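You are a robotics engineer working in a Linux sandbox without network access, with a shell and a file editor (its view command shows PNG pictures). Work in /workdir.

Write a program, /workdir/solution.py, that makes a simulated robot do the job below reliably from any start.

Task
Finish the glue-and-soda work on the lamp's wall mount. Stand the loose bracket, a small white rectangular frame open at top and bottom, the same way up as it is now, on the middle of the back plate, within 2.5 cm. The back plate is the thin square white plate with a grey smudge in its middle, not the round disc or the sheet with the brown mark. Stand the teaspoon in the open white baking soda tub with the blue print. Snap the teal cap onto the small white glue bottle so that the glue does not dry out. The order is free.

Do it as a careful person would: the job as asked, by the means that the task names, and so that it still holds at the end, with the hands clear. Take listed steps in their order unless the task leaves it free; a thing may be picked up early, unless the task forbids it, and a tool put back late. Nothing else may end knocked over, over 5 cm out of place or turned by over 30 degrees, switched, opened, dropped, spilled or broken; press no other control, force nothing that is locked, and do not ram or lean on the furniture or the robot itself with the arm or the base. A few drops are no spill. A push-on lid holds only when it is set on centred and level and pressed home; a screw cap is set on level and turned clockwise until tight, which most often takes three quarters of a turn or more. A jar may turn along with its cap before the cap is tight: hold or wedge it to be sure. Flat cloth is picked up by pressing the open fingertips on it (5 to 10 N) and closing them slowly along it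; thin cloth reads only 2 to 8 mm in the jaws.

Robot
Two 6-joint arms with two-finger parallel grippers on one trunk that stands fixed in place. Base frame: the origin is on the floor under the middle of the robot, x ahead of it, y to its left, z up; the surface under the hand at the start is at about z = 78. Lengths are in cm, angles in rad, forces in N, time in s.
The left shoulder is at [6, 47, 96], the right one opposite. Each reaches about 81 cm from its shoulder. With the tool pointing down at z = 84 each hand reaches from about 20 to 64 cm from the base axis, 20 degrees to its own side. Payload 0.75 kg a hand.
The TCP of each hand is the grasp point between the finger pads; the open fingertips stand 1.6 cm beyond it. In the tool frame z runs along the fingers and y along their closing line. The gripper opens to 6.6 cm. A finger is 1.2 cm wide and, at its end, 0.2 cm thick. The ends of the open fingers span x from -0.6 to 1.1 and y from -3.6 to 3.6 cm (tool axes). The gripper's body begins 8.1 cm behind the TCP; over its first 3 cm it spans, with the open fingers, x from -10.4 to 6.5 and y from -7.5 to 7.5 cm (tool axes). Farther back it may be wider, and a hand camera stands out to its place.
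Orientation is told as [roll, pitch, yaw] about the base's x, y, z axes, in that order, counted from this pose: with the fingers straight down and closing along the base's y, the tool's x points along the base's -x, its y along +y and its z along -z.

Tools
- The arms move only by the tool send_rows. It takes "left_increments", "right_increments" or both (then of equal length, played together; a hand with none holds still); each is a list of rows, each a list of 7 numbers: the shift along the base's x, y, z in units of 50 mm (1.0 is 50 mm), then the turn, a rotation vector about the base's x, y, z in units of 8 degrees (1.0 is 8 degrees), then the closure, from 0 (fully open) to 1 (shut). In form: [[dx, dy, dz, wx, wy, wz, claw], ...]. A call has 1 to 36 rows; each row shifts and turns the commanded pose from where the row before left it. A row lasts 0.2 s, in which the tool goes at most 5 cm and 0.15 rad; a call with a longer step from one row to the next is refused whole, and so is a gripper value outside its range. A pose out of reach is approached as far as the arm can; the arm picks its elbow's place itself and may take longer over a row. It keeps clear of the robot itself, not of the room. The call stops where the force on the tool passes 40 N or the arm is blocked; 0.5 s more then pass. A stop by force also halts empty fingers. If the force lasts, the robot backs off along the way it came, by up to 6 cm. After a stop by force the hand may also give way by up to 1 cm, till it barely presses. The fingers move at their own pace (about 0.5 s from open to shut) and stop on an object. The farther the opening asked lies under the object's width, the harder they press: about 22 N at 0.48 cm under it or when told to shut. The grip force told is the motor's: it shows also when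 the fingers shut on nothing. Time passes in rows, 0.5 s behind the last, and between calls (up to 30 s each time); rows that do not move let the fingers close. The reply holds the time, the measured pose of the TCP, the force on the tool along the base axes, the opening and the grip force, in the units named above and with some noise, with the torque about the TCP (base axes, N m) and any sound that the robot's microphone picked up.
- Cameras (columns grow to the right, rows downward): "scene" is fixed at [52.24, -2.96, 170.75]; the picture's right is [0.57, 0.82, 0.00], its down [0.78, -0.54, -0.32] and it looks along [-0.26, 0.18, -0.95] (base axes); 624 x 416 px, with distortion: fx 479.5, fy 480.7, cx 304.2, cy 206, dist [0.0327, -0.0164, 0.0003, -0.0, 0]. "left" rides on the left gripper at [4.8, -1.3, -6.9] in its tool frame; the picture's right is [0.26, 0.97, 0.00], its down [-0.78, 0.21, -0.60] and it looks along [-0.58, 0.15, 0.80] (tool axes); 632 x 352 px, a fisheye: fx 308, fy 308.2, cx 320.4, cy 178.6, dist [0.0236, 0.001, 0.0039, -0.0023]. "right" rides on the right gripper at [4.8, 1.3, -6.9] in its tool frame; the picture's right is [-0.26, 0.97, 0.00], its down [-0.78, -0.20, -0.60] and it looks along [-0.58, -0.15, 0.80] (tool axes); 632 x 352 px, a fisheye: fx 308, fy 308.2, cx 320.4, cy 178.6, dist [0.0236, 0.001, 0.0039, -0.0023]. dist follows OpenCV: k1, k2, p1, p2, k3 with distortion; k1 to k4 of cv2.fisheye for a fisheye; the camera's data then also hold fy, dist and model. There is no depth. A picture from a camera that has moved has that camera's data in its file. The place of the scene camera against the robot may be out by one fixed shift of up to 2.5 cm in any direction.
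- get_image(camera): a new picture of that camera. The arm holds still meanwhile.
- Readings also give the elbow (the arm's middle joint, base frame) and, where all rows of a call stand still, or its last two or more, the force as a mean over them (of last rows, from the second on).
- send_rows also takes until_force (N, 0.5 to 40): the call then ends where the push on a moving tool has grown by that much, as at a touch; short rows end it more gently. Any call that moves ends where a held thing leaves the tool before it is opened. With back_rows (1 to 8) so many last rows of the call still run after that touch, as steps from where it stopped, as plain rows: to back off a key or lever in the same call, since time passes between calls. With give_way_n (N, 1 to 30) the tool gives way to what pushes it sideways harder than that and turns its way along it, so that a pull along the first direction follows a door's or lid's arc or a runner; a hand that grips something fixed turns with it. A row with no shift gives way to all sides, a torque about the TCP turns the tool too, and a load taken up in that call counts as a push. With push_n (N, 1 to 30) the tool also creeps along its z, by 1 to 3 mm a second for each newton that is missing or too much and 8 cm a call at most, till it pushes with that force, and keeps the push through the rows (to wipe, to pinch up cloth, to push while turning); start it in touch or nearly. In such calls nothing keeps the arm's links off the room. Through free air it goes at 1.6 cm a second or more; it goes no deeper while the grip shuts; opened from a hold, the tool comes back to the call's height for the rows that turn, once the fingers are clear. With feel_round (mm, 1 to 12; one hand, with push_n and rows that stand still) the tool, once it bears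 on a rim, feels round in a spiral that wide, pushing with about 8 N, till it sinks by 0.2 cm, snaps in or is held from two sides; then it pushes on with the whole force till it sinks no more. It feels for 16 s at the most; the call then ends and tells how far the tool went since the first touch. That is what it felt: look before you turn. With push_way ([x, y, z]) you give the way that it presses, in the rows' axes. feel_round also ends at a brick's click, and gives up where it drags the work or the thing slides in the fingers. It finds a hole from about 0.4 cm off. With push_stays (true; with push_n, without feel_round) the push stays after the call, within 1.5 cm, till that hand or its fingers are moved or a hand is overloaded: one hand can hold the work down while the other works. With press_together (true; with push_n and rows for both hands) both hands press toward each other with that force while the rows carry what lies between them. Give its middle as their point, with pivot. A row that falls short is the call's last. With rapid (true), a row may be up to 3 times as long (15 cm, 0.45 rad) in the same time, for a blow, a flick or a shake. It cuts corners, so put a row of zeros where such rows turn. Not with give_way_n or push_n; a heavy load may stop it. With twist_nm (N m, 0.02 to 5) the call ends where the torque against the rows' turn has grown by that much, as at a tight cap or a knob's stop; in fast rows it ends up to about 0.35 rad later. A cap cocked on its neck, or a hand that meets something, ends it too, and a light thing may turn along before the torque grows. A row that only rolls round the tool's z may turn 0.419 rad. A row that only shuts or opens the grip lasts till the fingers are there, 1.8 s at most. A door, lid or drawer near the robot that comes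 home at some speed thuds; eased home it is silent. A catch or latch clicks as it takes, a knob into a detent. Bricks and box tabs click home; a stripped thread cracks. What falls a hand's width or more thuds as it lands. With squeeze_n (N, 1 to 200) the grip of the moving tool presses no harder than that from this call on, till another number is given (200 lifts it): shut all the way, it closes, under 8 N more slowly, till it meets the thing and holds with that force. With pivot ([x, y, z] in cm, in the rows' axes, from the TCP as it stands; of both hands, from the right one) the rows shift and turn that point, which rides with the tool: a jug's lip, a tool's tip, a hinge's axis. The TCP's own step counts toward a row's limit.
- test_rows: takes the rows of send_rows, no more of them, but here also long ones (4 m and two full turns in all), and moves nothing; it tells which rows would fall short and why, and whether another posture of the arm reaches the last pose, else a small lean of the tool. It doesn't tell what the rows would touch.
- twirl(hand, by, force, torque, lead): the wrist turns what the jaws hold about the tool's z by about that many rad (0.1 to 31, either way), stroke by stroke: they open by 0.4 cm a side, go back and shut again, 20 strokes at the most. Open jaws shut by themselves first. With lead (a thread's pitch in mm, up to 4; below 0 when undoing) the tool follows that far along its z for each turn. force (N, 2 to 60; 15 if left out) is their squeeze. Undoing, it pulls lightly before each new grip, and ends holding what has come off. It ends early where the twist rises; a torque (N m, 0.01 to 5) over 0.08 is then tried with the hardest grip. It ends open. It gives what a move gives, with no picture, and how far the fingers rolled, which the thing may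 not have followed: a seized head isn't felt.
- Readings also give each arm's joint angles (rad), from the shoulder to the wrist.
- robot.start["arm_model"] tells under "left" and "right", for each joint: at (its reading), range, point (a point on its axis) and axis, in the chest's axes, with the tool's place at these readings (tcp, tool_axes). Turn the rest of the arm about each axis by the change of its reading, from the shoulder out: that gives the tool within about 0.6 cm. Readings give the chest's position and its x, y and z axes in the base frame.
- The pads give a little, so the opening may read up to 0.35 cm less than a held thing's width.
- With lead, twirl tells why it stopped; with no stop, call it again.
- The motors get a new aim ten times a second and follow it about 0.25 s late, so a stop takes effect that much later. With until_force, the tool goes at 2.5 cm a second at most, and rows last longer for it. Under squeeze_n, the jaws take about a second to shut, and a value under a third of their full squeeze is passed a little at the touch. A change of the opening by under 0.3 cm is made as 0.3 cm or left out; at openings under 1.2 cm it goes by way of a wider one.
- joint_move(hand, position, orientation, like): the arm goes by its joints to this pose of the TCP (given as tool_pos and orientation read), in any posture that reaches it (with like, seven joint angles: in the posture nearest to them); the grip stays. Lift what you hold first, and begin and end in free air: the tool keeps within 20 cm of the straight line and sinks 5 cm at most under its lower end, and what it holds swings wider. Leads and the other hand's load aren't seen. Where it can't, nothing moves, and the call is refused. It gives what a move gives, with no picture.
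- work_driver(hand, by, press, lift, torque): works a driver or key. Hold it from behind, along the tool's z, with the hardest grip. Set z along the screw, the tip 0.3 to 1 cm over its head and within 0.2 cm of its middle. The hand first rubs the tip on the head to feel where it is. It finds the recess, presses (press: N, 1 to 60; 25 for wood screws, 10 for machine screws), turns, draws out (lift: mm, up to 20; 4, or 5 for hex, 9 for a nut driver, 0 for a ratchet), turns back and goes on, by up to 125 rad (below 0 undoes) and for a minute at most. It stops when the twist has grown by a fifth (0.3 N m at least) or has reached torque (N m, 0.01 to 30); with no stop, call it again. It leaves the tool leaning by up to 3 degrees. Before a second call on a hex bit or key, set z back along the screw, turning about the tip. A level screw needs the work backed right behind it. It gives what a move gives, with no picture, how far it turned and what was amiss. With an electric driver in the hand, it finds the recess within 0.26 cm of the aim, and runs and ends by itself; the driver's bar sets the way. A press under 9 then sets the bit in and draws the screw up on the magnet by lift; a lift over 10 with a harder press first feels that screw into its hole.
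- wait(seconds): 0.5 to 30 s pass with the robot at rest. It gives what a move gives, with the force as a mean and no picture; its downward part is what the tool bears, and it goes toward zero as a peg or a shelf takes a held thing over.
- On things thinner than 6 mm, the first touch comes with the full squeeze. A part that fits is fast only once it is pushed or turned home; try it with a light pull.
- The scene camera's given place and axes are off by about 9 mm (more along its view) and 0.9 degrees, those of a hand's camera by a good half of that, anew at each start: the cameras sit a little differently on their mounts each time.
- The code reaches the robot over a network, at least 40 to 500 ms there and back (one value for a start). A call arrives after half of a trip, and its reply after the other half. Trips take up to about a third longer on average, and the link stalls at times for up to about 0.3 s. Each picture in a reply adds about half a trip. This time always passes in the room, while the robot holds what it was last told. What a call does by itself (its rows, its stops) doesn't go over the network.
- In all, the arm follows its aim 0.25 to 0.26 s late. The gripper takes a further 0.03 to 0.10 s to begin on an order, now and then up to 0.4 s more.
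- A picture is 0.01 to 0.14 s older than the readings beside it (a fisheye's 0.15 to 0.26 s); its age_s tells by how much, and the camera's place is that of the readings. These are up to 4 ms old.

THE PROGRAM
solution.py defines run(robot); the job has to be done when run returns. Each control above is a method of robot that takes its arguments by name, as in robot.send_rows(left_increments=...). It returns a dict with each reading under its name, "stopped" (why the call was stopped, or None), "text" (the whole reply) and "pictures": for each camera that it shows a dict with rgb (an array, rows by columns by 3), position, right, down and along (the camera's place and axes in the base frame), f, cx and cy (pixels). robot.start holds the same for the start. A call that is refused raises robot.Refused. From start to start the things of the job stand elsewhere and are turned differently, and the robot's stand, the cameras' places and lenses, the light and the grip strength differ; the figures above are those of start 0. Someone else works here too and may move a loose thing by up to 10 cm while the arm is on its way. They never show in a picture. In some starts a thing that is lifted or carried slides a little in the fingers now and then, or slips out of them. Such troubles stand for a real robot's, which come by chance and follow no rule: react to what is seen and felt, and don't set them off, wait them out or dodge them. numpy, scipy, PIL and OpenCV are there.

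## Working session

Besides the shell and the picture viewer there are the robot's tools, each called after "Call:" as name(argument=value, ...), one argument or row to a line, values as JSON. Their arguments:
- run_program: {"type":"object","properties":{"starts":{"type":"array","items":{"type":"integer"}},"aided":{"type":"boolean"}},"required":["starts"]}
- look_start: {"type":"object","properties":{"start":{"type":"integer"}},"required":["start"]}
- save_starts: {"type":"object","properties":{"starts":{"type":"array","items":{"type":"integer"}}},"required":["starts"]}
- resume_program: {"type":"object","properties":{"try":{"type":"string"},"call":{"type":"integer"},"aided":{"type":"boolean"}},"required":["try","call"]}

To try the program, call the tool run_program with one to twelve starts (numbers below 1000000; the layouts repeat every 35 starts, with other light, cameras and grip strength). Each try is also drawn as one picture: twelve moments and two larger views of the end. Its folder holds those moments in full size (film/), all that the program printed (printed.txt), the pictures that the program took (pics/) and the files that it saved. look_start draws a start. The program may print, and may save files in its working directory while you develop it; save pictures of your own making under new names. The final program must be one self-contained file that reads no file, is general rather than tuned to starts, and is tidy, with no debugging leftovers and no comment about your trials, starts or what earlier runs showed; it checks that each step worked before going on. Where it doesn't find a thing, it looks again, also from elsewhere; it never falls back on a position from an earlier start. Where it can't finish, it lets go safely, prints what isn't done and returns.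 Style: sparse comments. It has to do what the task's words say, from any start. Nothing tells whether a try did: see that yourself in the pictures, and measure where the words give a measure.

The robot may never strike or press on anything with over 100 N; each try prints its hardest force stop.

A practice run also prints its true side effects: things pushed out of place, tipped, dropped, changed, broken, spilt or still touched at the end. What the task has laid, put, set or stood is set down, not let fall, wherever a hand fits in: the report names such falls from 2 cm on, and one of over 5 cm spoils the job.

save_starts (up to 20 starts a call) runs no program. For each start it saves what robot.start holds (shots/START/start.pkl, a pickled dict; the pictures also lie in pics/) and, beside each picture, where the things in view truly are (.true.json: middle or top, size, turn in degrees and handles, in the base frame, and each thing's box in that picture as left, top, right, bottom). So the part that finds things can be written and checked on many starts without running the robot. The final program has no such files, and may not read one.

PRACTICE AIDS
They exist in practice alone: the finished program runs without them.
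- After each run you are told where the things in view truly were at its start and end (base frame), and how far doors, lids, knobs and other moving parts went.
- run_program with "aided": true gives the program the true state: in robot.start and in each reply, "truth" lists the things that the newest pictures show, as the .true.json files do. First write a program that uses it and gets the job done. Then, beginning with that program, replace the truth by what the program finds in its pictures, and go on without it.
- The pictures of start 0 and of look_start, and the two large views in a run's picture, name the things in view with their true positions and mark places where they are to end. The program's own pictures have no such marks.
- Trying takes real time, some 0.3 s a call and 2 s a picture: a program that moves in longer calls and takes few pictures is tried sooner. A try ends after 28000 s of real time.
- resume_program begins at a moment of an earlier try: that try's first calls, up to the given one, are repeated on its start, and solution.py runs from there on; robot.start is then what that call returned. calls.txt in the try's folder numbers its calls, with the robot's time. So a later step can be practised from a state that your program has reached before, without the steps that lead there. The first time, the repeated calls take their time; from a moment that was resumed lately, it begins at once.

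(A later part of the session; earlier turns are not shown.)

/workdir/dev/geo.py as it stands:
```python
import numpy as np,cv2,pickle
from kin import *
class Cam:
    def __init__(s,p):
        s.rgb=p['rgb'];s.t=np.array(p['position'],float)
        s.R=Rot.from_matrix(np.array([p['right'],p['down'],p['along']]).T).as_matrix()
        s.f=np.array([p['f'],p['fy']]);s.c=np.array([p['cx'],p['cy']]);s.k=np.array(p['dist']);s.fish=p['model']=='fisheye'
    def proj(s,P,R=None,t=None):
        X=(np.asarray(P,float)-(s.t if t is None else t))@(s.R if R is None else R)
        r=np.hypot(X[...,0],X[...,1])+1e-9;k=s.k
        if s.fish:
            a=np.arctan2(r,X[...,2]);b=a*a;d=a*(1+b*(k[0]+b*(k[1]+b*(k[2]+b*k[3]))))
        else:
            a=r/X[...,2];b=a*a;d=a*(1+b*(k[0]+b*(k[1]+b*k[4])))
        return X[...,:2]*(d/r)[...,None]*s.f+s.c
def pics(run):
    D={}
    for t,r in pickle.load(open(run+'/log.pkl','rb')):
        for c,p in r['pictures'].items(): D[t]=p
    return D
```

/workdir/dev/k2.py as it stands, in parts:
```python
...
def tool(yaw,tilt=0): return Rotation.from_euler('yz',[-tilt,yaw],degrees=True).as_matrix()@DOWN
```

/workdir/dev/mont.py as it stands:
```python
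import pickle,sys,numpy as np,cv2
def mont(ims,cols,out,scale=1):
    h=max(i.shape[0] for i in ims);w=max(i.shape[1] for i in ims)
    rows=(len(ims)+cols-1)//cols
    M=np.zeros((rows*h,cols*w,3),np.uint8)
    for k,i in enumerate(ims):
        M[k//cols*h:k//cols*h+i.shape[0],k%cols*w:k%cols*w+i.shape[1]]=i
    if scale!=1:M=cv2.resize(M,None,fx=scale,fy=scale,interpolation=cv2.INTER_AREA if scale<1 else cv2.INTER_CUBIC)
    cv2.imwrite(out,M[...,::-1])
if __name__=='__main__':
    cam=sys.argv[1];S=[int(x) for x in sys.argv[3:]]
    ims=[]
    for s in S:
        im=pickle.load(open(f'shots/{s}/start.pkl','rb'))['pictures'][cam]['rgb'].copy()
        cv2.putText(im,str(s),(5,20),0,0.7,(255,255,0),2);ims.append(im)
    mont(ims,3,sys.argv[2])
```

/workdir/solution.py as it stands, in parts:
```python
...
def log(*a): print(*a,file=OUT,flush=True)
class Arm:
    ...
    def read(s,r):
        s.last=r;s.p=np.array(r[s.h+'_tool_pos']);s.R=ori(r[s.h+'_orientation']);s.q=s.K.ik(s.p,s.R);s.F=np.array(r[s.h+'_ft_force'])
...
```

View /workdir/dev/m1.png

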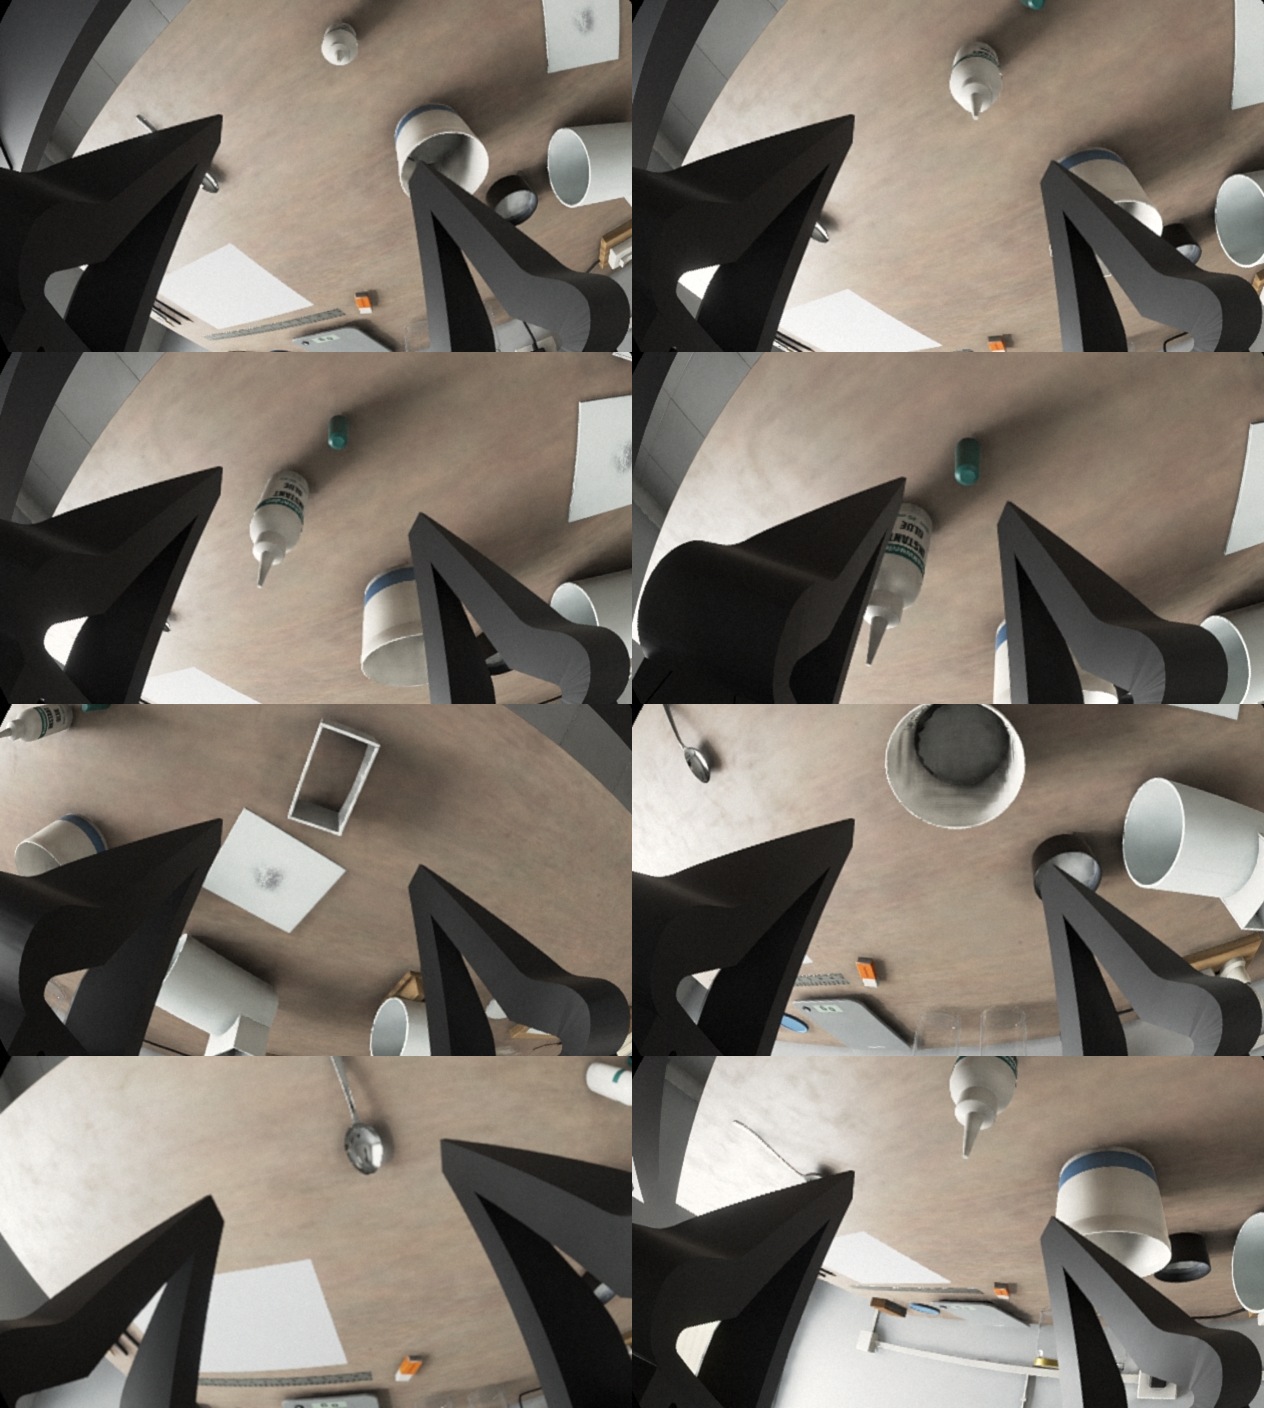

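View /workdir/dev/m2.png

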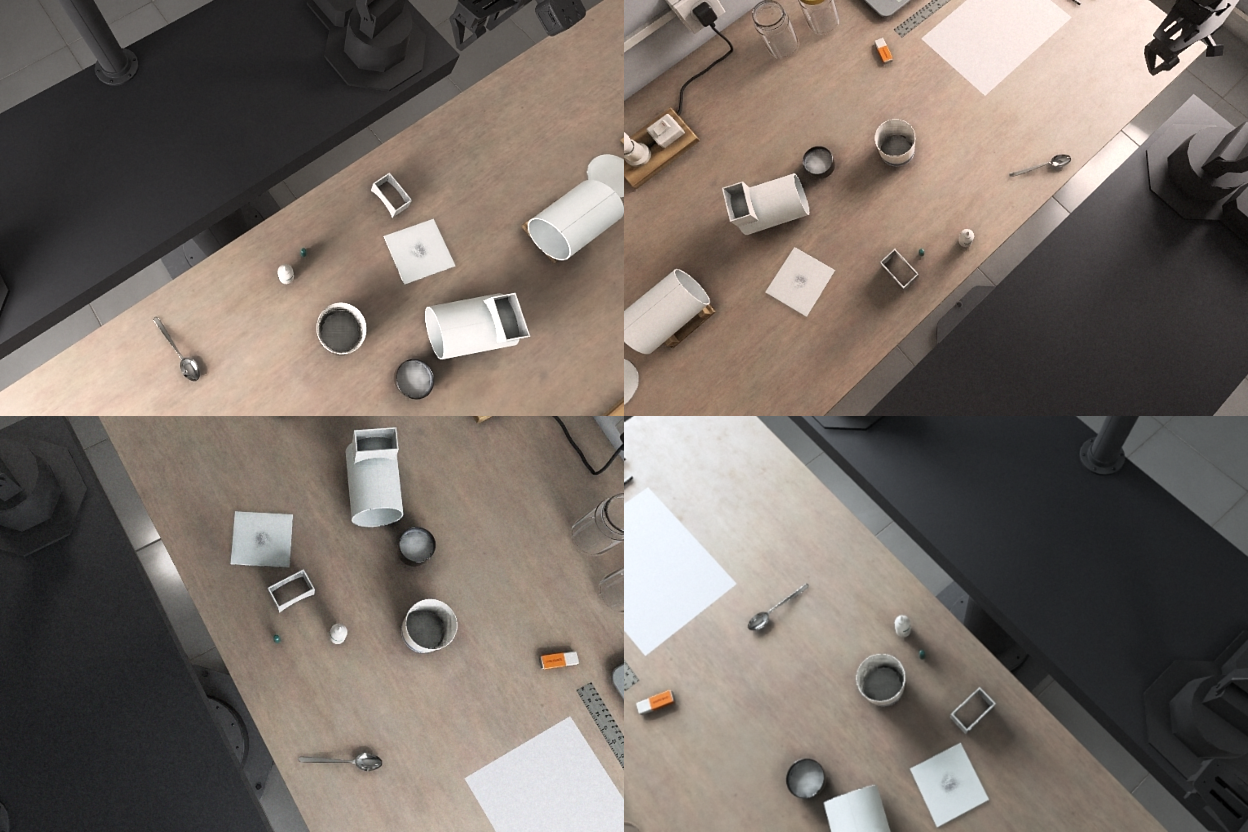

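```bash
cd /workdir; cat > /tmp/a.py <<'E'
import sys;sys.path.insert(0,'dev')
from geo import *
from mont import mont
D=pics('runs/003_start0')
ims=[]
for k in ['k88','k88t','p95']:
    ims.append(D[k]['rgb'])
L=pickle.load(open('runs/004_start0/log.pkl','rb'))
print([t for t,r in L]);
d=dict(L)
ims.append(d['left_f1']['pictures']['left']['rgb'])
ims.append(d['right_f0.5']['pictures']['right']['rgb'])
ims.append(d['right_f0']['pictures']['right']['rgb'])
mont(ims,2,'dev/m1.png')
print(d['park'].keys(), d['left_f1']['state'].keys())
st=pickle.load(open('shots/0/start.pkl','rb'));print(st['arm_model']['left']['range'],st['arm_model']['left'].keys())
E
python3 /tmp/a.py
```

```text
['start', '', '', 'park', '', 'left_f0', '', 'left_f0.5', '', 'left_f1', 'left0', 'left0', 'left1', 'left1', 'left2', 'left2', 'left3', 'left3', 'left4', 'left4', 'left5', 'left5', 'left6', 'left6', 'left7', 'left7', 'left8', 'left8', 'left9', 'left9', 'left10', 'left10', 'left11', 'left11', 'left12', 'left12', 'left13', 'left13', 'left14', 'left14', 'left15', 'left15', 'left16', 'left16', 'left17', 'left17', 'left18', 'left18', 'left19', 'left19', '', '', '', 'right_f0', '', 'right_f0.5', '', 'right_f1', 'right0', 'right0', 'right1', 'right1', 'right2', 'right2', 'right3', 'right3', 'right4', 'right4', 'right5', 'right5', 'right6', 'right6', 'right7', 'right7', 'right8', 'right8', 'right9', 'right9', 'right10', 'right10', 'right11', 'right11', 'right12', 'right12', 'right13', 'right13', 'right14', 'right14', 'right15', 'right15', 'right16', 'right16', 'right17', 'right17', 'right18', 'right18', 'right19', 'right19', '', '']
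dict_keys(['stopped', 'text', 'taken', 'truth', 'pictures', 'state']) dict_keys(['stopped', 'text', 'time', 'left_tool_pos', 'left_orientation', 'left_ft_force', 'left_mean force', 'left_ft_torque', 'left_width', 'left_grasp_force', 'left_joint angles', 'left_elbow', 'right_tool_pos', 'right_orientation', 'right_ft_force', 'right_mean force', 'right_ft_torque', 'right_width', 'right_grasp_force', 'right_joint angles', 'right_elbow', "left joints allow a turn about the tool's z of", 'chest position', 'chest axes', 'truth', 'pictures', 'qc'])
[[-3.05433, 3.05433], [-1.81514, 1.22173], [0.0, 0.0], [0.03491, 3.10669], [-3.05433, 3.05433], [-1.8326, 2.19911], [-3.05433, 3.05433]] dict_keys(['at', 'range', 'point', 'axis', 'slides', 'tcp', 'tool_axes'])
```

View /workdir/dev/m1.png

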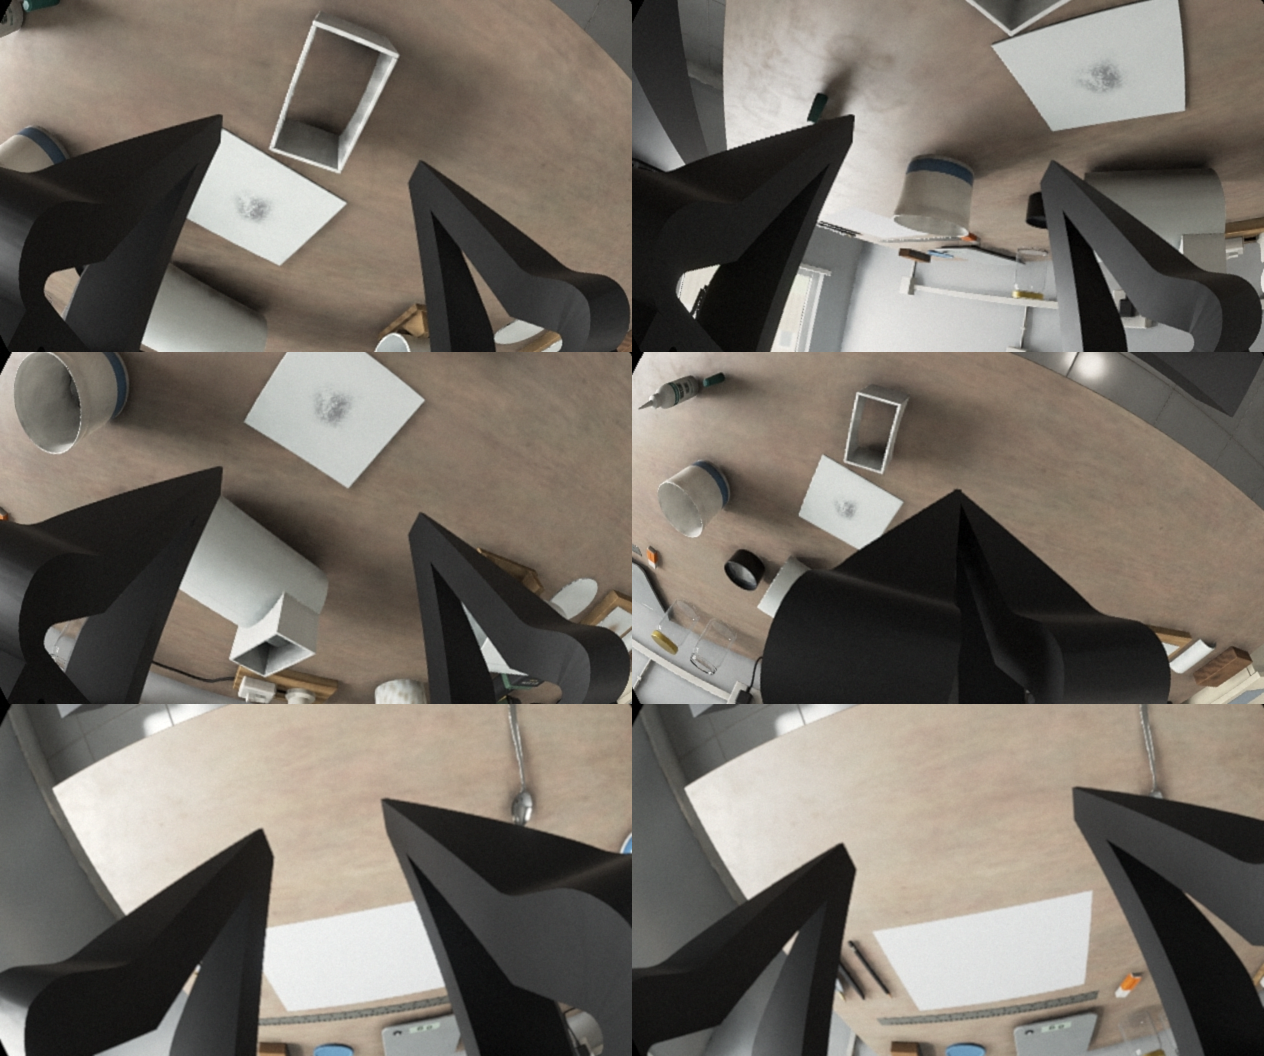

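```bash
mkdir -p /workdir/src && cd /workdir/src && cat > a_geometry.py <<'E'
"""Stands the bracket on the back plate, snaps the cap on the glue bottle and stands the spoon in the soda tub.

Things are found by fitting their outlines to the pictures. One Kalman filter holds their poses together with the
errors of the arms and cameras. Lengths are in cm, angles in rad, poses are 4 x 4 matrices.
"""
import cv2
import numpy as np
from scipy.spatial.transform import Rotation

TABLE = 78.0
DEG = np.pi / 180
X, Y, Z = np.eye(3)
DOWN = np.diag([-1.0, 1.0, -1.0, 1.0])


# Geometry

def norm(v):
    return np.linalg.norm(v, axis=-1)


def unit(v):
    return v / np.maximum(norm(v), 1e-9)[..., None]


def shift(p):
    p = np.asarray(p, float)
    pose = np.tile(np.eye(4), p.shape[:-1] + (1, 1))
    pose[..., :3, 3] = p
    return pose


def turn(axis, angle):
    angle = np.asarray(angle, float)
    i, j = (axis + 1) % 3, (axis + 2) % 3
    pose = np.tile(np.eye(4), angle.shape + (1, 1))
    pose[..., i, i] = pose[..., j, j] = np.cos(angle)
    pose[..., j, i], pose[..., i, j] = np.sin(angle), -np.sin(angle)
    return pose


def motion(twist):
    pose = shift(twist[..., :3])
    pose[..., :3, :3] = Rotation.from_rotvec(twist[..., 3:]).as_matrix()
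    return pose


def twist_of(pose):
    return np.concatenate([pose[..., :3, 3], Rotation.from_matrix(pose[..., :3, :3]).as_rotvec()], -1)


def inv(pose):
    return np.linalg.inv(pose)


def adjoint(pose):
    axes = pose[:3, :3]
    return np.block([[axes, np.cross(pose[:3, 3], axes.T).T], [np.zeros((3, 3)), axes]])


def apply(pose, points):
    return points @ np.swapaxes(pose[..., :3, :3], -1, -2) + pose[..., None, :3, 3]


def grid(*values):
    return np.stack(np.meshgrid(*values, indexing='ij'), -1).reshape(-1, len(values)).astype(float)


def circle(radius, z, count=12):
    angle = np.arange(count) * 2 * np.pi / count
    return np.c_[radius * np.cos(angle), radius * np.sin(angle), np.full(count, z)]


def line(corners, step=0.3):
    """Rows of point and direction along a polyline."""
    corners = np.array(corners, float)
    legs = np.diff(corners, axis=0)
    ends = np.r_[0, np.cumsum(norm(legs))]
    count = max(2, int(ends[-1] / step))
    along = (np.arange(count) + 0.5) / count * ends[-1]
    leg = np.searchsorted(ends, along) - 1
    return np.c_[corners[leg] + unit(legs[leg]) * (along - ends[leg])[:, None], unit(legs[leg])]


def crease(edge, left, right, eye):
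    """The part of an edge between two faces that is on the silhouette."""
    sight = eye - edge[:, :3]
    side = 1.0 * ((sight * left).sum(1) > 0) - ((sight * right).sum(1) > 0)
    return np.c_[edge[:, :3], edge[:, 3:] * side[:, None]][side != 0]

E
cat > b_shapes.py <<'E'

# Shapes. An outline runs anticlockwise as seen from the eye; the tint is how the tones change on leaving the thing.

WHITE, TEAL, STEEL = (-1.2, 1.6, 0.0), (0.5, 0.0, 0.9), (0.0, 2.2, 0.0)


class Lathe:
    round = True

    def __init__(self, profile, step, tint):
        self.profile, self.step, self.tint = np.array(profile, float), step, tint
        self.hull = np.vstack([circle(r, z) for r, z in profile[1:-1]])
        self.side = line([(r, 0, z) for r, z in profile], step)

    def outline(self, eye):
        r, _, z, dr, _, dz = self.side.T
        reach = (r * dz - dr * (z - eye[2])) / (dz * np.hypot(*eye[:2]) + 1e-9)
        grazed = np.abs(reach) < 1
        r, z, dr, dz = (np.tile(v[grazed], 2) for v in (r, z, dr, dz))
        angle = np.arctan2(eye[1], eye[0]) + np.outer([1, -1], np.arccos(reach[grazed])).ravel()
        out = np.c_[np.cos(angle), np.sin(angle), 0 * angle]
        points = out * r[:, None] + np.outer(z, Z)
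        parts = [np.c_[points, unit(np.cross(eye - points, out * dz[:, None] - np.outer(dr, Z)))]]
        legs = np.diff(self.profile, axis=0)
        for (r, z), below, above in zip(self.profile[1:], legs, legs[1:]):
            if below[0] * above[1] > below[1] * above[0]:
                out = circle(1, 0, max(8, int(2 * np.pi * r / self.step)))
                faces = [out * leg[1] - Z * leg[0] for leg in (above, below)]
                parts.append(crease(np.c_[out * r + Z * z, np.cross(Z, out)], *faces, eye))
        edge = np.vstack(parts)
        rays = edge[:, None, :3] + unit(eye - edge[:, :3])[:, None] * np.arange(0.2, 9, 0.15)[:, None]
        radius = np.interp(rays[..., 2], self.profile[1:-1, 1], self.profile[1:-1, 0], left=0, right=0)
        return edge[(norm(rays[..., :2]) > radius - 0.01).all(1)]


class Plate:
    round, tint = False, WHITE
    hull = grid([-5, 5], [-5.3, 5.3], [0, 0.2])
    rim = line(hull[[1, 5, 7, 3, 1]], 0.4)

    def outline(self, eye):
        return self.rim


class Bracket:
    """A frame with a flat top rim and an arch cut from the foot of each long wall."""
    round, tint = False, WHITE
    hull = grid([-3.5, 3.5], [-2, 2], [0, 4])
    opening = line(hull[[1, 3, 7, 5, 1]] * [0.915, 0.85, 1], 0.4)

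    def __init__(self):
        self.edges = []
        corners = self.hull[[0, 4, 6, 2, 0]]
        for a, b in zip(corners, corners[1:]):
            face = np.cross(unit(b - a), Z)
            foot = np.linspace(b, a, 9)
            foot[:, 2] = np.sqrt(4.45 ** 2 - foot[:, 0] ** 2) - 2.75
            self.edges += [(line([a + 4 * Z, b + 4 * Z]), Z, face), (line(foot), -Z, face),
                           (line([b, b + 4 * Z]), face, unit(b - a))]

    def outline(self, eye):
        return np.vstack([crease(*edge, eye) for edge in self.edges] + [self.opening] * int(eye[2] > 4))


class Spoon:
    """The bowl points along x."""
    round, tint = False, STEEL
    half = np.array([(-7, 0.15, 0.1), (-6.7, 0.42, 0.1), (-5.8, 0.48, 0.1), (-4, 0.42, 0.25), (-2, 0.33, 0.65),
                     (0, 0.26, 1.05), (1.7, 0.2, 1.35), (2.45, 0.25, 1.3), (2.8, 0.8, 1.28), (3.5, 1.27, 1.23),
                     (4.6, 1.45, 1.16), (5.7, 1.27, 1.09), (6.5, 0.85, 1.03), (6.95, 0.28, 1.0)])
    hull = np.vstack([half * [1, -1, 1], half[::-1]])
    rim = line(np.vstack([hull, hull[0]]))

    def outline(self, eye):
        return self.rim * np.repeat([1, np.sign(eye[2])], 3)


class Fingers:
    round, tint = False, (2.0, 0.0, 0.0)
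    width = 6.6

    def section(self, z, width):
        """Corners of one finger at a height along the tool."""
        back = 1.45 - z
        return grid([-0.12 - 0.34 * back, 0.88 + 0.21 * back], width / 2 + np.array([0, 0.04 + 0.42 * back]), [z])

    def outline(self, eye):
        corners = np.array([(1.49, 1.28, -1.5), (0.88, 0.04, 1.45), (-0.12, 0, 1.45), (-1.46, 0.35, -2.5)])
        edge = line(corners[:4 if self.width > 1 else 2] + Y * self.width / 2, 0.22)
        return np.vstack([edge * [1, 1, 1, -1, -1, -1], edge * [1, -1, 1, 1, -1, 1]])


SHAPES = {
    'plate': Plate(),
    'tub': Lathe([(0, 0), (3.8, 0), (4.12, 5.5), (4.22, 6.85), (0, 6.85)], 0.35, WHITE),
    'bracket': Bracket(),
    'bottle': Lathe([(0, 0), (1.27, 0), (1.42, 0.12), (1.42, 4.43), (1.29, 4.92), (0.95, 5.3), (0.79, 5.4),
                     (0.8, 6.15), (0.35, 6.38), (0.09, 8.6), (0, 8.6)], 0.18, WHITE),
    'cap': Lathe([(0, 0), (0.58, 0), (0.5, 2.54), (0.34, 2.8), (0, 2.8)], 0.12, TEAL),
    'spoon': Spoon(),
}

E
cat > c_view.py <<'E'

# Pictures

def sample(image, pixels):
    flat = pixels.reshape(-1, pixels.shape[-2], 2).astype(np.float32)
    return cv2.remap(image, flat, None, cv2.INTER_LINEAR).reshape(pixels.shape[:-1] + image.shape[2:])


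def blurred(image, sigma):
    return cv2.GaussianBlur(image, (0, 0), sigma)


class View:
    """One picture. Poses given to it are in the camera's frame."""

    def __init__(self, picture):
        self.focal = np.array([picture['f'], picture['fy']])
        self.centre = np.array([picture['cx'], picture['cy']])
        self.dist, self.fisheye = picture['dist'], picture['model'] == 'fisheye'
        self.pose = shift(picture['position'])
        self.pose[:3, :3] = Rotation.from_matrix(np.c_[picture['right'], picture['down'], picture['along']]).as_matrix()
        red, green, blue = cv2.split(np.log(blurred(picture['rgb'].astype(np.float32), 0.7) + 20))
        self.tones = np.dstack([(red + green + blue) / 3, 3 * (red - blue), 3 * (red - green)])
        across, down = (cv2.Sobel(blurred(self.tones, 0.7), -1, *way) / 8 for way in ((1, 0), (0, 1)))
        xx, xy, yy = (across * across).sum(2), (across * down).sum(2), (down * down).sum(2)
        self.grain = np.dstack([xx - yy, 2 * xy]) / (xx + yy + 0.035 ** 2)[..., None]
        self.free = np.pad(np.ones(np.subtract(red.shape, 6), np.float32), 3)
        self.cache = {}

    def project(self, points):
        off_axis = np.hypot(points[..., 0], points[..., 1]) + 1e-9
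        if self.fisheye:
            ray, terms = np.arctan2(off_axis, points[..., 2]), self.dist[::-1]
        else:
            ray, terms = off_axis / points[..., 2], [self.dist[i] for i in (4, 1, 0)]
        ray = ray * np.polyval([*terms, 1], ray * ray)
        return points[..., :2] * (ray / off_axis)[..., None] * self.focal + self.centre

    def trace(self, poses, edge):
        """Pixels and outward normals of an outline."""
        pixels = self.project(apply(poses, edge[:, :3]))
        ahead = unit(self.project(apply(poses, edge[:, :3] + 0.01 * edge[:, 3:])) - pixels)
        return pixels, ahead[..., ::-1] * [-1, 1]

    def without(self, solids, margin=3):
        """The mask of usable pixels, less those that convex solids cover."""
        free = self.free.copy()
        for points in solids:
            hull = cv2.convexHull(np.round(self.project(points)).astype(np.int32))
            cv2.fillConvexPoly(free, hull, 0)
            cv2.polylines(free, [hull], True, 0, 2 * margin)
        return free

    def match(self, shape, poses, edge, free, blur):
        """How well the outline lies on the picture at each pose (1 is ideal), and how much of it is in sight."""
        if blur not in self.cache:
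            self.cache[blur] = blurred(self.grain, blur) * max(1, blur / 2), blurred(self.tones, blur / 2)
        grain, tones = self.cache[blur]
        pixels, normal = self.trace(poses, edge)
        nx, ny = normal[..., 0], normal[..., 1]
        lined = (sample(grain, pixels) * np.stack([nx * nx - ny * ny, 2 * nx * ny], -1)).sum(-1)
        step = sample(tones, pixels + (1 + blur) * normal) - sample(tones, pixels - (0.5 + blur) * normal)
        seen = sample(free, pixels)
        score = ((lined + np.tanh(step @ shape.tint)) * seen).sum(-1) / 2
        return score / np.maximum(seen.sum(-1), 0.5 * len(edge)), seen.mean(-1)

    def edges(self, shape, pixels, normal, reach):
        """Distance to the likeliest edge along each normal, and its strength."""
        offsets = np.arange(-reach - 1, reach + 1.01, 0.5)
        profile = sample(self.tones, pixels[:, None] + offsets[:, None] * normal[:, None])
        slope, offsets = profile[:, 2:] - profile[:, :-2], offsets[1:-1]
        strength = norm(slope) * (0.7 + 0.3 * np.tanh(3 * unit(slope) @ unit(np.array(shape.tint))))
        best = (strength * np.exp(-0.5 * (offsets / reach) ** 2))[:, 1:-1].argmax(1) + 1
        before, peak, after = (strength[np.arange(len(best)), best + i] for i in (-1, 0, 1))
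        between = np.clip(0.5 * (before - after) / np.minimum(before - 2 * peak + after, -1e-6), -1, 1)
        return offsets[best] + 0.5 * between, peak

    def snap(self, shape, pose, spread, error, free):
        """Draws the outline onto the edges, starting at pose @ motion(error), under a prior of covariance spread."""
        for reach in (5, 4, 3, 2.5, 2, 1.5, 1.5):
            now = pose @ motion(error)
            edge = shape.outline(inv(now)[:3, 3])
            pixels, normal = self.trace(now, edge)
            seen = sample(free, pixels) > 0.5
            if seen.sum() < 10:
                return None
            points, pixels, normal = edge[seen, :3], pixels[seen], normal[seen]
            gap, strength = self.edges(shape, pixels, normal, reach)
            nudged = self.project(apply(pose @ motion(error + 1e-4 * np.eye(6)), points))
            slopes = ((nudged - pixels) * normal).sum(-1).T / 1e-4
            gap = gap + slopes @ error
            for _ in range(4):
                weight = np.minimum(strength / 0.07, 1) / (1 + ((gap - slopes @ error) / (reach / 2)) ** 2) ** 2
                weight *= 4 * min(1, 30 / len(points))
                information, pull = (slopes.T * weight) @ slopes, (slopes.T * weight) @ gap
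                error = np.linalg.solve(np.eye(6) + spread @ information, spread @ pull)
        now = pose @ motion(error)
        score, seen = self.match(shape, now, edge, free, 0.5)
        return Fit(now, score, seen, information, pull, error @ np.linalg.solve(spread + 1e-9 * np.eye(6), error))

    def track(self, shape, pose, spread, free):
        """The best fit near an expected pose."""
        edge = shape.outline(inv(pose)[:3, 3])
        if len(edge) < 10:
            return None
        sparse = edge[::1 + len(edge) // 70]
        values, axes = np.linalg.eigh(spread)
        errors = SCATTER @ (axes * np.sqrt(np.maximum(values, 0))).T
        pixels = self.project(apply(pose @ motion(errors[:100]), sparse[::4, :3]))
        blur = int(np.clip(norm(pixels.std(0)).mean() / 5, 1, 4))
        errors = errors[:200 * blur * blur]
        poses = pose @ motion(errors)
        scores = self.match(shape, poses, sparse, free, blur)[0] - 0.004 * norm(SCATTER[:len(errors)]) ** 2
        pixels, fits = self.project(apply(poses, sparse[::4, :3])), []
        for _ in range(1 + blur):
            best = scores.argmax()
            fits.append(self.snap(shape, pose, spread, errors[best], free))
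            scores[norm(pixels - pixels[best]).mean(1) < 2 * blur] = -9
        return max(filter(None, fits), key=lambda fit: fit.score - 0.004 * fit.surprise, default=None)


class Fit:
    def __init__(self, pose, score, seen, information, pull, surprise):
        self.pose, self.score, self.seen = pose, score, seen
        self.information, self.pull, self.surprise = information, pull, surprise


SCATTER = np.vstack([np.zeros(6), 1.4 * np.random.default_rng(0).standard_normal((3200, 6))])

E
```

```text
(no output)
```

```bash
cd /workdir/src && python3 - <<'E'
s=open('c_view.py').read()
s=s.replace('''

class Fit:''','''
    def hunt(self, shape, table, rests, area, free):
        """Fits of a thing resting anywhere in an area (x from, to, y from, to) of the table, the best first."""
        step = 0.4 if norm(np.ptp(shape.hull[:, :2], axis=0)) < 5 else 0.7
        tile = grid(*[np.arange(step / 2, 8, step) - 4] * 2, [0])
        yaws = turn(2, np.arange(0, 360, 10) * DEG)
        rests = np.vstack([rest[None] if shape.round and rest[2, 2] > 0.9 else yaws @ rest for rest in rests])
        busy, found = blurred(norm(self.grain), 4), []
        for middle in grid(np.arange(area[0] + 4, area[1] + 4, 8), np.arange(area[2] + 4, area[3] + 4, 8), [0]):
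            places = table @ shift(middle + tile)
            places = places[sample(busy, self.project(places[:, :3, 3])) > 0.12]
            for rest in rests[:len(rests) * (len(places) > 0)]:
                edge = shape.outline(inv(table @ shift(middle) @ rest)[:3, 3])
                scores = self.match(shape, places @ rest, edge[::1 + len(edge) // 36], free, 2)[0]
                found.append((scores.max(), places[scores.argmax()] @ rest))
        fits, tried = [], []
        for _, pose in sorted(found, key=lambda item: -item[0]):
            if len(tried) < 24 and sum(norm(pose[:3, 3] - other[:3, 3]) < 3 for other in tried) < 4:
                tried.append(pose)
                axes = np.kron(np.eye(2), (inv(pose) @ table)[:3, :3])
                spread = axes @ np.diag([1, 1, 0.8, 0.02, 0.02, 0.15]) ** 2 @ axes.T
                fits.append(self.snap(shape, pose, spread, np.zeros(6), free))
        return sorted(filter(None, fits), key=lambda fit: -fit.score)


class Fit:''')
open('c_view.py','w').write(s)
E
cd /workdir; cat > dev/lib.py <<'E'
import glob,pickle,json,sys,time
exec(''.join(open(f).read() for f in sorted(glob.glob('/workdir/src/[a-y]_*.py'))))
np.set_printoptions(precision=2,suppress=True,linewidth=200)
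NAMES={'plate':'back plate','tub':'soda tub','bracket':'bracket box','bottle':'instant glue bottle','cap':'glue cap','spoon':'teaspoon'}
def truth(s):
    T={}
    for k in (s%35,s%35+35):
      for c in ['scene','left','right']:
        try:
          for t in json.load(open(f'/workdir/shots/{k}/pics/000_{c}.true.json'))['things']:T.setdefault(t['name'],t)
        except FileNotFoundError:pass
    return T
def tpose(n,t): return shift([*t['centre'][:2],78])@turn(2,(t['yaw']+90*(n=='bracket'))*DEG)
def draw(rgb,uvs,s=2):
    im=cv2.resize(rgb,None,fx=s,fy=s,interpolation=cv2.INTER_CUBIC)
    for uv,c in zip(uvs,[(255,0,0),(0,255,0),(0,0,255),(255,255,0),(255,0,255),(0,255,255)]*5):
        for u in uv:
            if np.abs(u).max()<2000:cv2.circle(im,tuple(np.round((u+.5)*s-.5).astype(int)),1 if s>2 else 0,c,-1)
    return im
def mont(ims,cols,out,scale=1):
    h=max(i.shape[0] for i in ims);w=max(i.shape[1] for i in ims)
    M=np.zeros(((len(ims)+cols-1)//cols*h,cols*w,3),np.uint8)
    for k,i in enumerate(ims): M[k//cols*h:k//cols*h+i.shape[0],k%cols*w:k%cols*w+i.shape[1]]=i
    if scale!=1:M=cv2.resize(M,None,fx=scale,fy=scale,interpolation=cv2.INTER_AREA if scale<1 else cv2.INTER_CUBIC)
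    cv2.imwrite(out,M[...,::-1])
E
cat > dev/t_hunt.py <<'E'
exec(open('/workdir/dev/lib.py').read())
for s in (0,3,12,26):
    p=dict(pickle.load(open(f'runs/004_start{s}/log.pkl','rb')))['park']['pictures']['scene'];v=View(p);T=truth(s)
    for n,sh in SHAPES.items():
        t0=time.time();fits=v.hunt(sh,inv(v.pose)@shift([0,0,78]),[np.eye(4)],(21,75,-48,50),v.free);tp=tpose(n,T[NAMES[n]])
        out=[];seen=[]
        for f in fits:
            w=(v.pose@f.pose)[:3,3]
            if all(norm(w-u)>3 for u in seen):seen.append(w);out.append(f"{'*' if norm(w[:2]-tp[:2,3])<3 else ''}{f.score:.2f}@{w[0]:.0f},{w[1]:.0f}")
        print(s,n,f'{time.time()-t0:.1f}s',out[:4],(v.pose@fits[0].pose)[:3,3]-tp[:3,3],round(twist_of(inv(tp)@v.pose@fits[0].pose)[5]/DEG))
E
python3 dev/t_hunt.py
```

```text
0 plate 1.5s ['*0.90@47,27', '0.53@59,53', '0.52@66,32', '0.28@61,23'] [ 1.75 -1.21  2.64] 180
0 tub 0.3s ['*0.88@50,6', '0.39@58,52', '0.35@48,27', '0.30@35,30'] [ 1.66 -1.23  3.09] -48
0 bracket 2.0s ['*0.79@35,30', '0.41@65,33', '0.34@22,-11', '0.29@34,34'] [ 1.57 -0.8   1.32] 180
0 bottle 0.6s ['*0.68@36,4', '0.35@63,50', '0.35@40,-19', '0.29@56,50'] [ 1.43 -0.97  0.79] 157
0 cap 0.3s ['*0.77@34,9', '0.41@63,35', '0.39@69,32', '0.35@48,4'] [ 1.25 -0.81 -0.32] 90
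0 spoon 1.6s ['*0.58@36,-20', '0.38@24,-46', '0.34@61,32', '0.32@59,28'] [ 1.35 -1.42  0.13] 0
3 plate 2.2s ['*0.89@44,28', '0.66@61,21', '*0.65@45,29', '0.38@63,26'] [-1.37  1.4   1.29] -180
3 tub 0.3s ['*0.72@52,-5', '0.39@44,27', '0.38@59,20', '0.33@57,47'] [-1.24  1.84  1.55] -91
3 bracket 2.8s ['*0.77@33,12', '0.48@65,27', '0.35@52,-5', '0.27@41,29'] [-0.69  1.35  0.02] -179
3 bottle 0.6s ['*0.39@28,-2', '0.36@61,10', '0.31@61,29', '0.30@46,33'] [-0.78  1.17  0.35] 11
3 cap 0.4s ['*0.61@32,6', '0.36@73,-17', '0.34@21,39', '0.27@52,-8'] [-0.87  1.47 -0.26] 90
3 spoon 2.3s ['*0.54@29,-26', '0.49@63,54', '0.38@66,22', '0.37@75,-31'] [-0.51  1.03 -0.13] 1
12 plate 2.1s ['*0.88@39,24', '*0.62@39,23', '0.39@63,28', '0.35@61,25'] [-0.49  1.57 -1.77] 1
12 tub 0.4s ['*0.83@56,-4', '0.40@58,20', '0.38@39,22', '0.37@61,26'] [-0.62  2.08 -1.5 ] -67
12 bracket 2.7s ['*0.78@39,13', '0.59@64,28', '0.45@65,32', '0.34@39,16'] [-0.4   1.62 -1.21] -180
12 bottle 0.6s ['*0.63@42,2', '0.39@60,11', '0.35@36,-18', '0.34@59,29'] [-0.59  1.8  -0.34] 139
12 cap 0.4s ['*0.76@33,6', '0.45@72,-16', '0.37@62,31', '0.36@36,13'] [-0.36  1.45 -0.36] 90
12 spoon 2.1s ['*0.59@32,-16', '0.39@49,-34', '0.35@23,-20', '0.33@66,25'] [-0.36  2.35 -0.56] 1
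26 plate 1.2s ['*0.89@46,23', '0.67@61,17', '0.35@24,52', '0.28@64,16'] [ 0.53 -1.76  0.24] 0
26 tub 0.3s ['*0.77@42,3', '0.47@60,17', '0.26@34,15', '0.25@45,23'] [ 0.48 -1.45  0.65] 5
26 bracket 1.8s ['*0.78@34,17', '0.29@22,-2', '0.29@22,-16', '0.29@22,-25'] [ 0.64 -1.64  0.15] -180
26 bottle 0.5s ['*0.49@33,-3', '0.34@48,19', '0.33@62,13', '0.33@41,20'] [ 0.63 -1.4   0.25] 74
26 cap 0.3s ['*0.67@34,3', '0.29@60,5', '0.26@39,3', '0.26@23,17'] [ 0.58 -1.66 -0.34] 90
26 spoon 1.2s ['*0.52@47,-22', '0.45@58,21', '0.39@51,24', '0.36@24,52'] [ 0.35 -1.35 -0.43] 0
```

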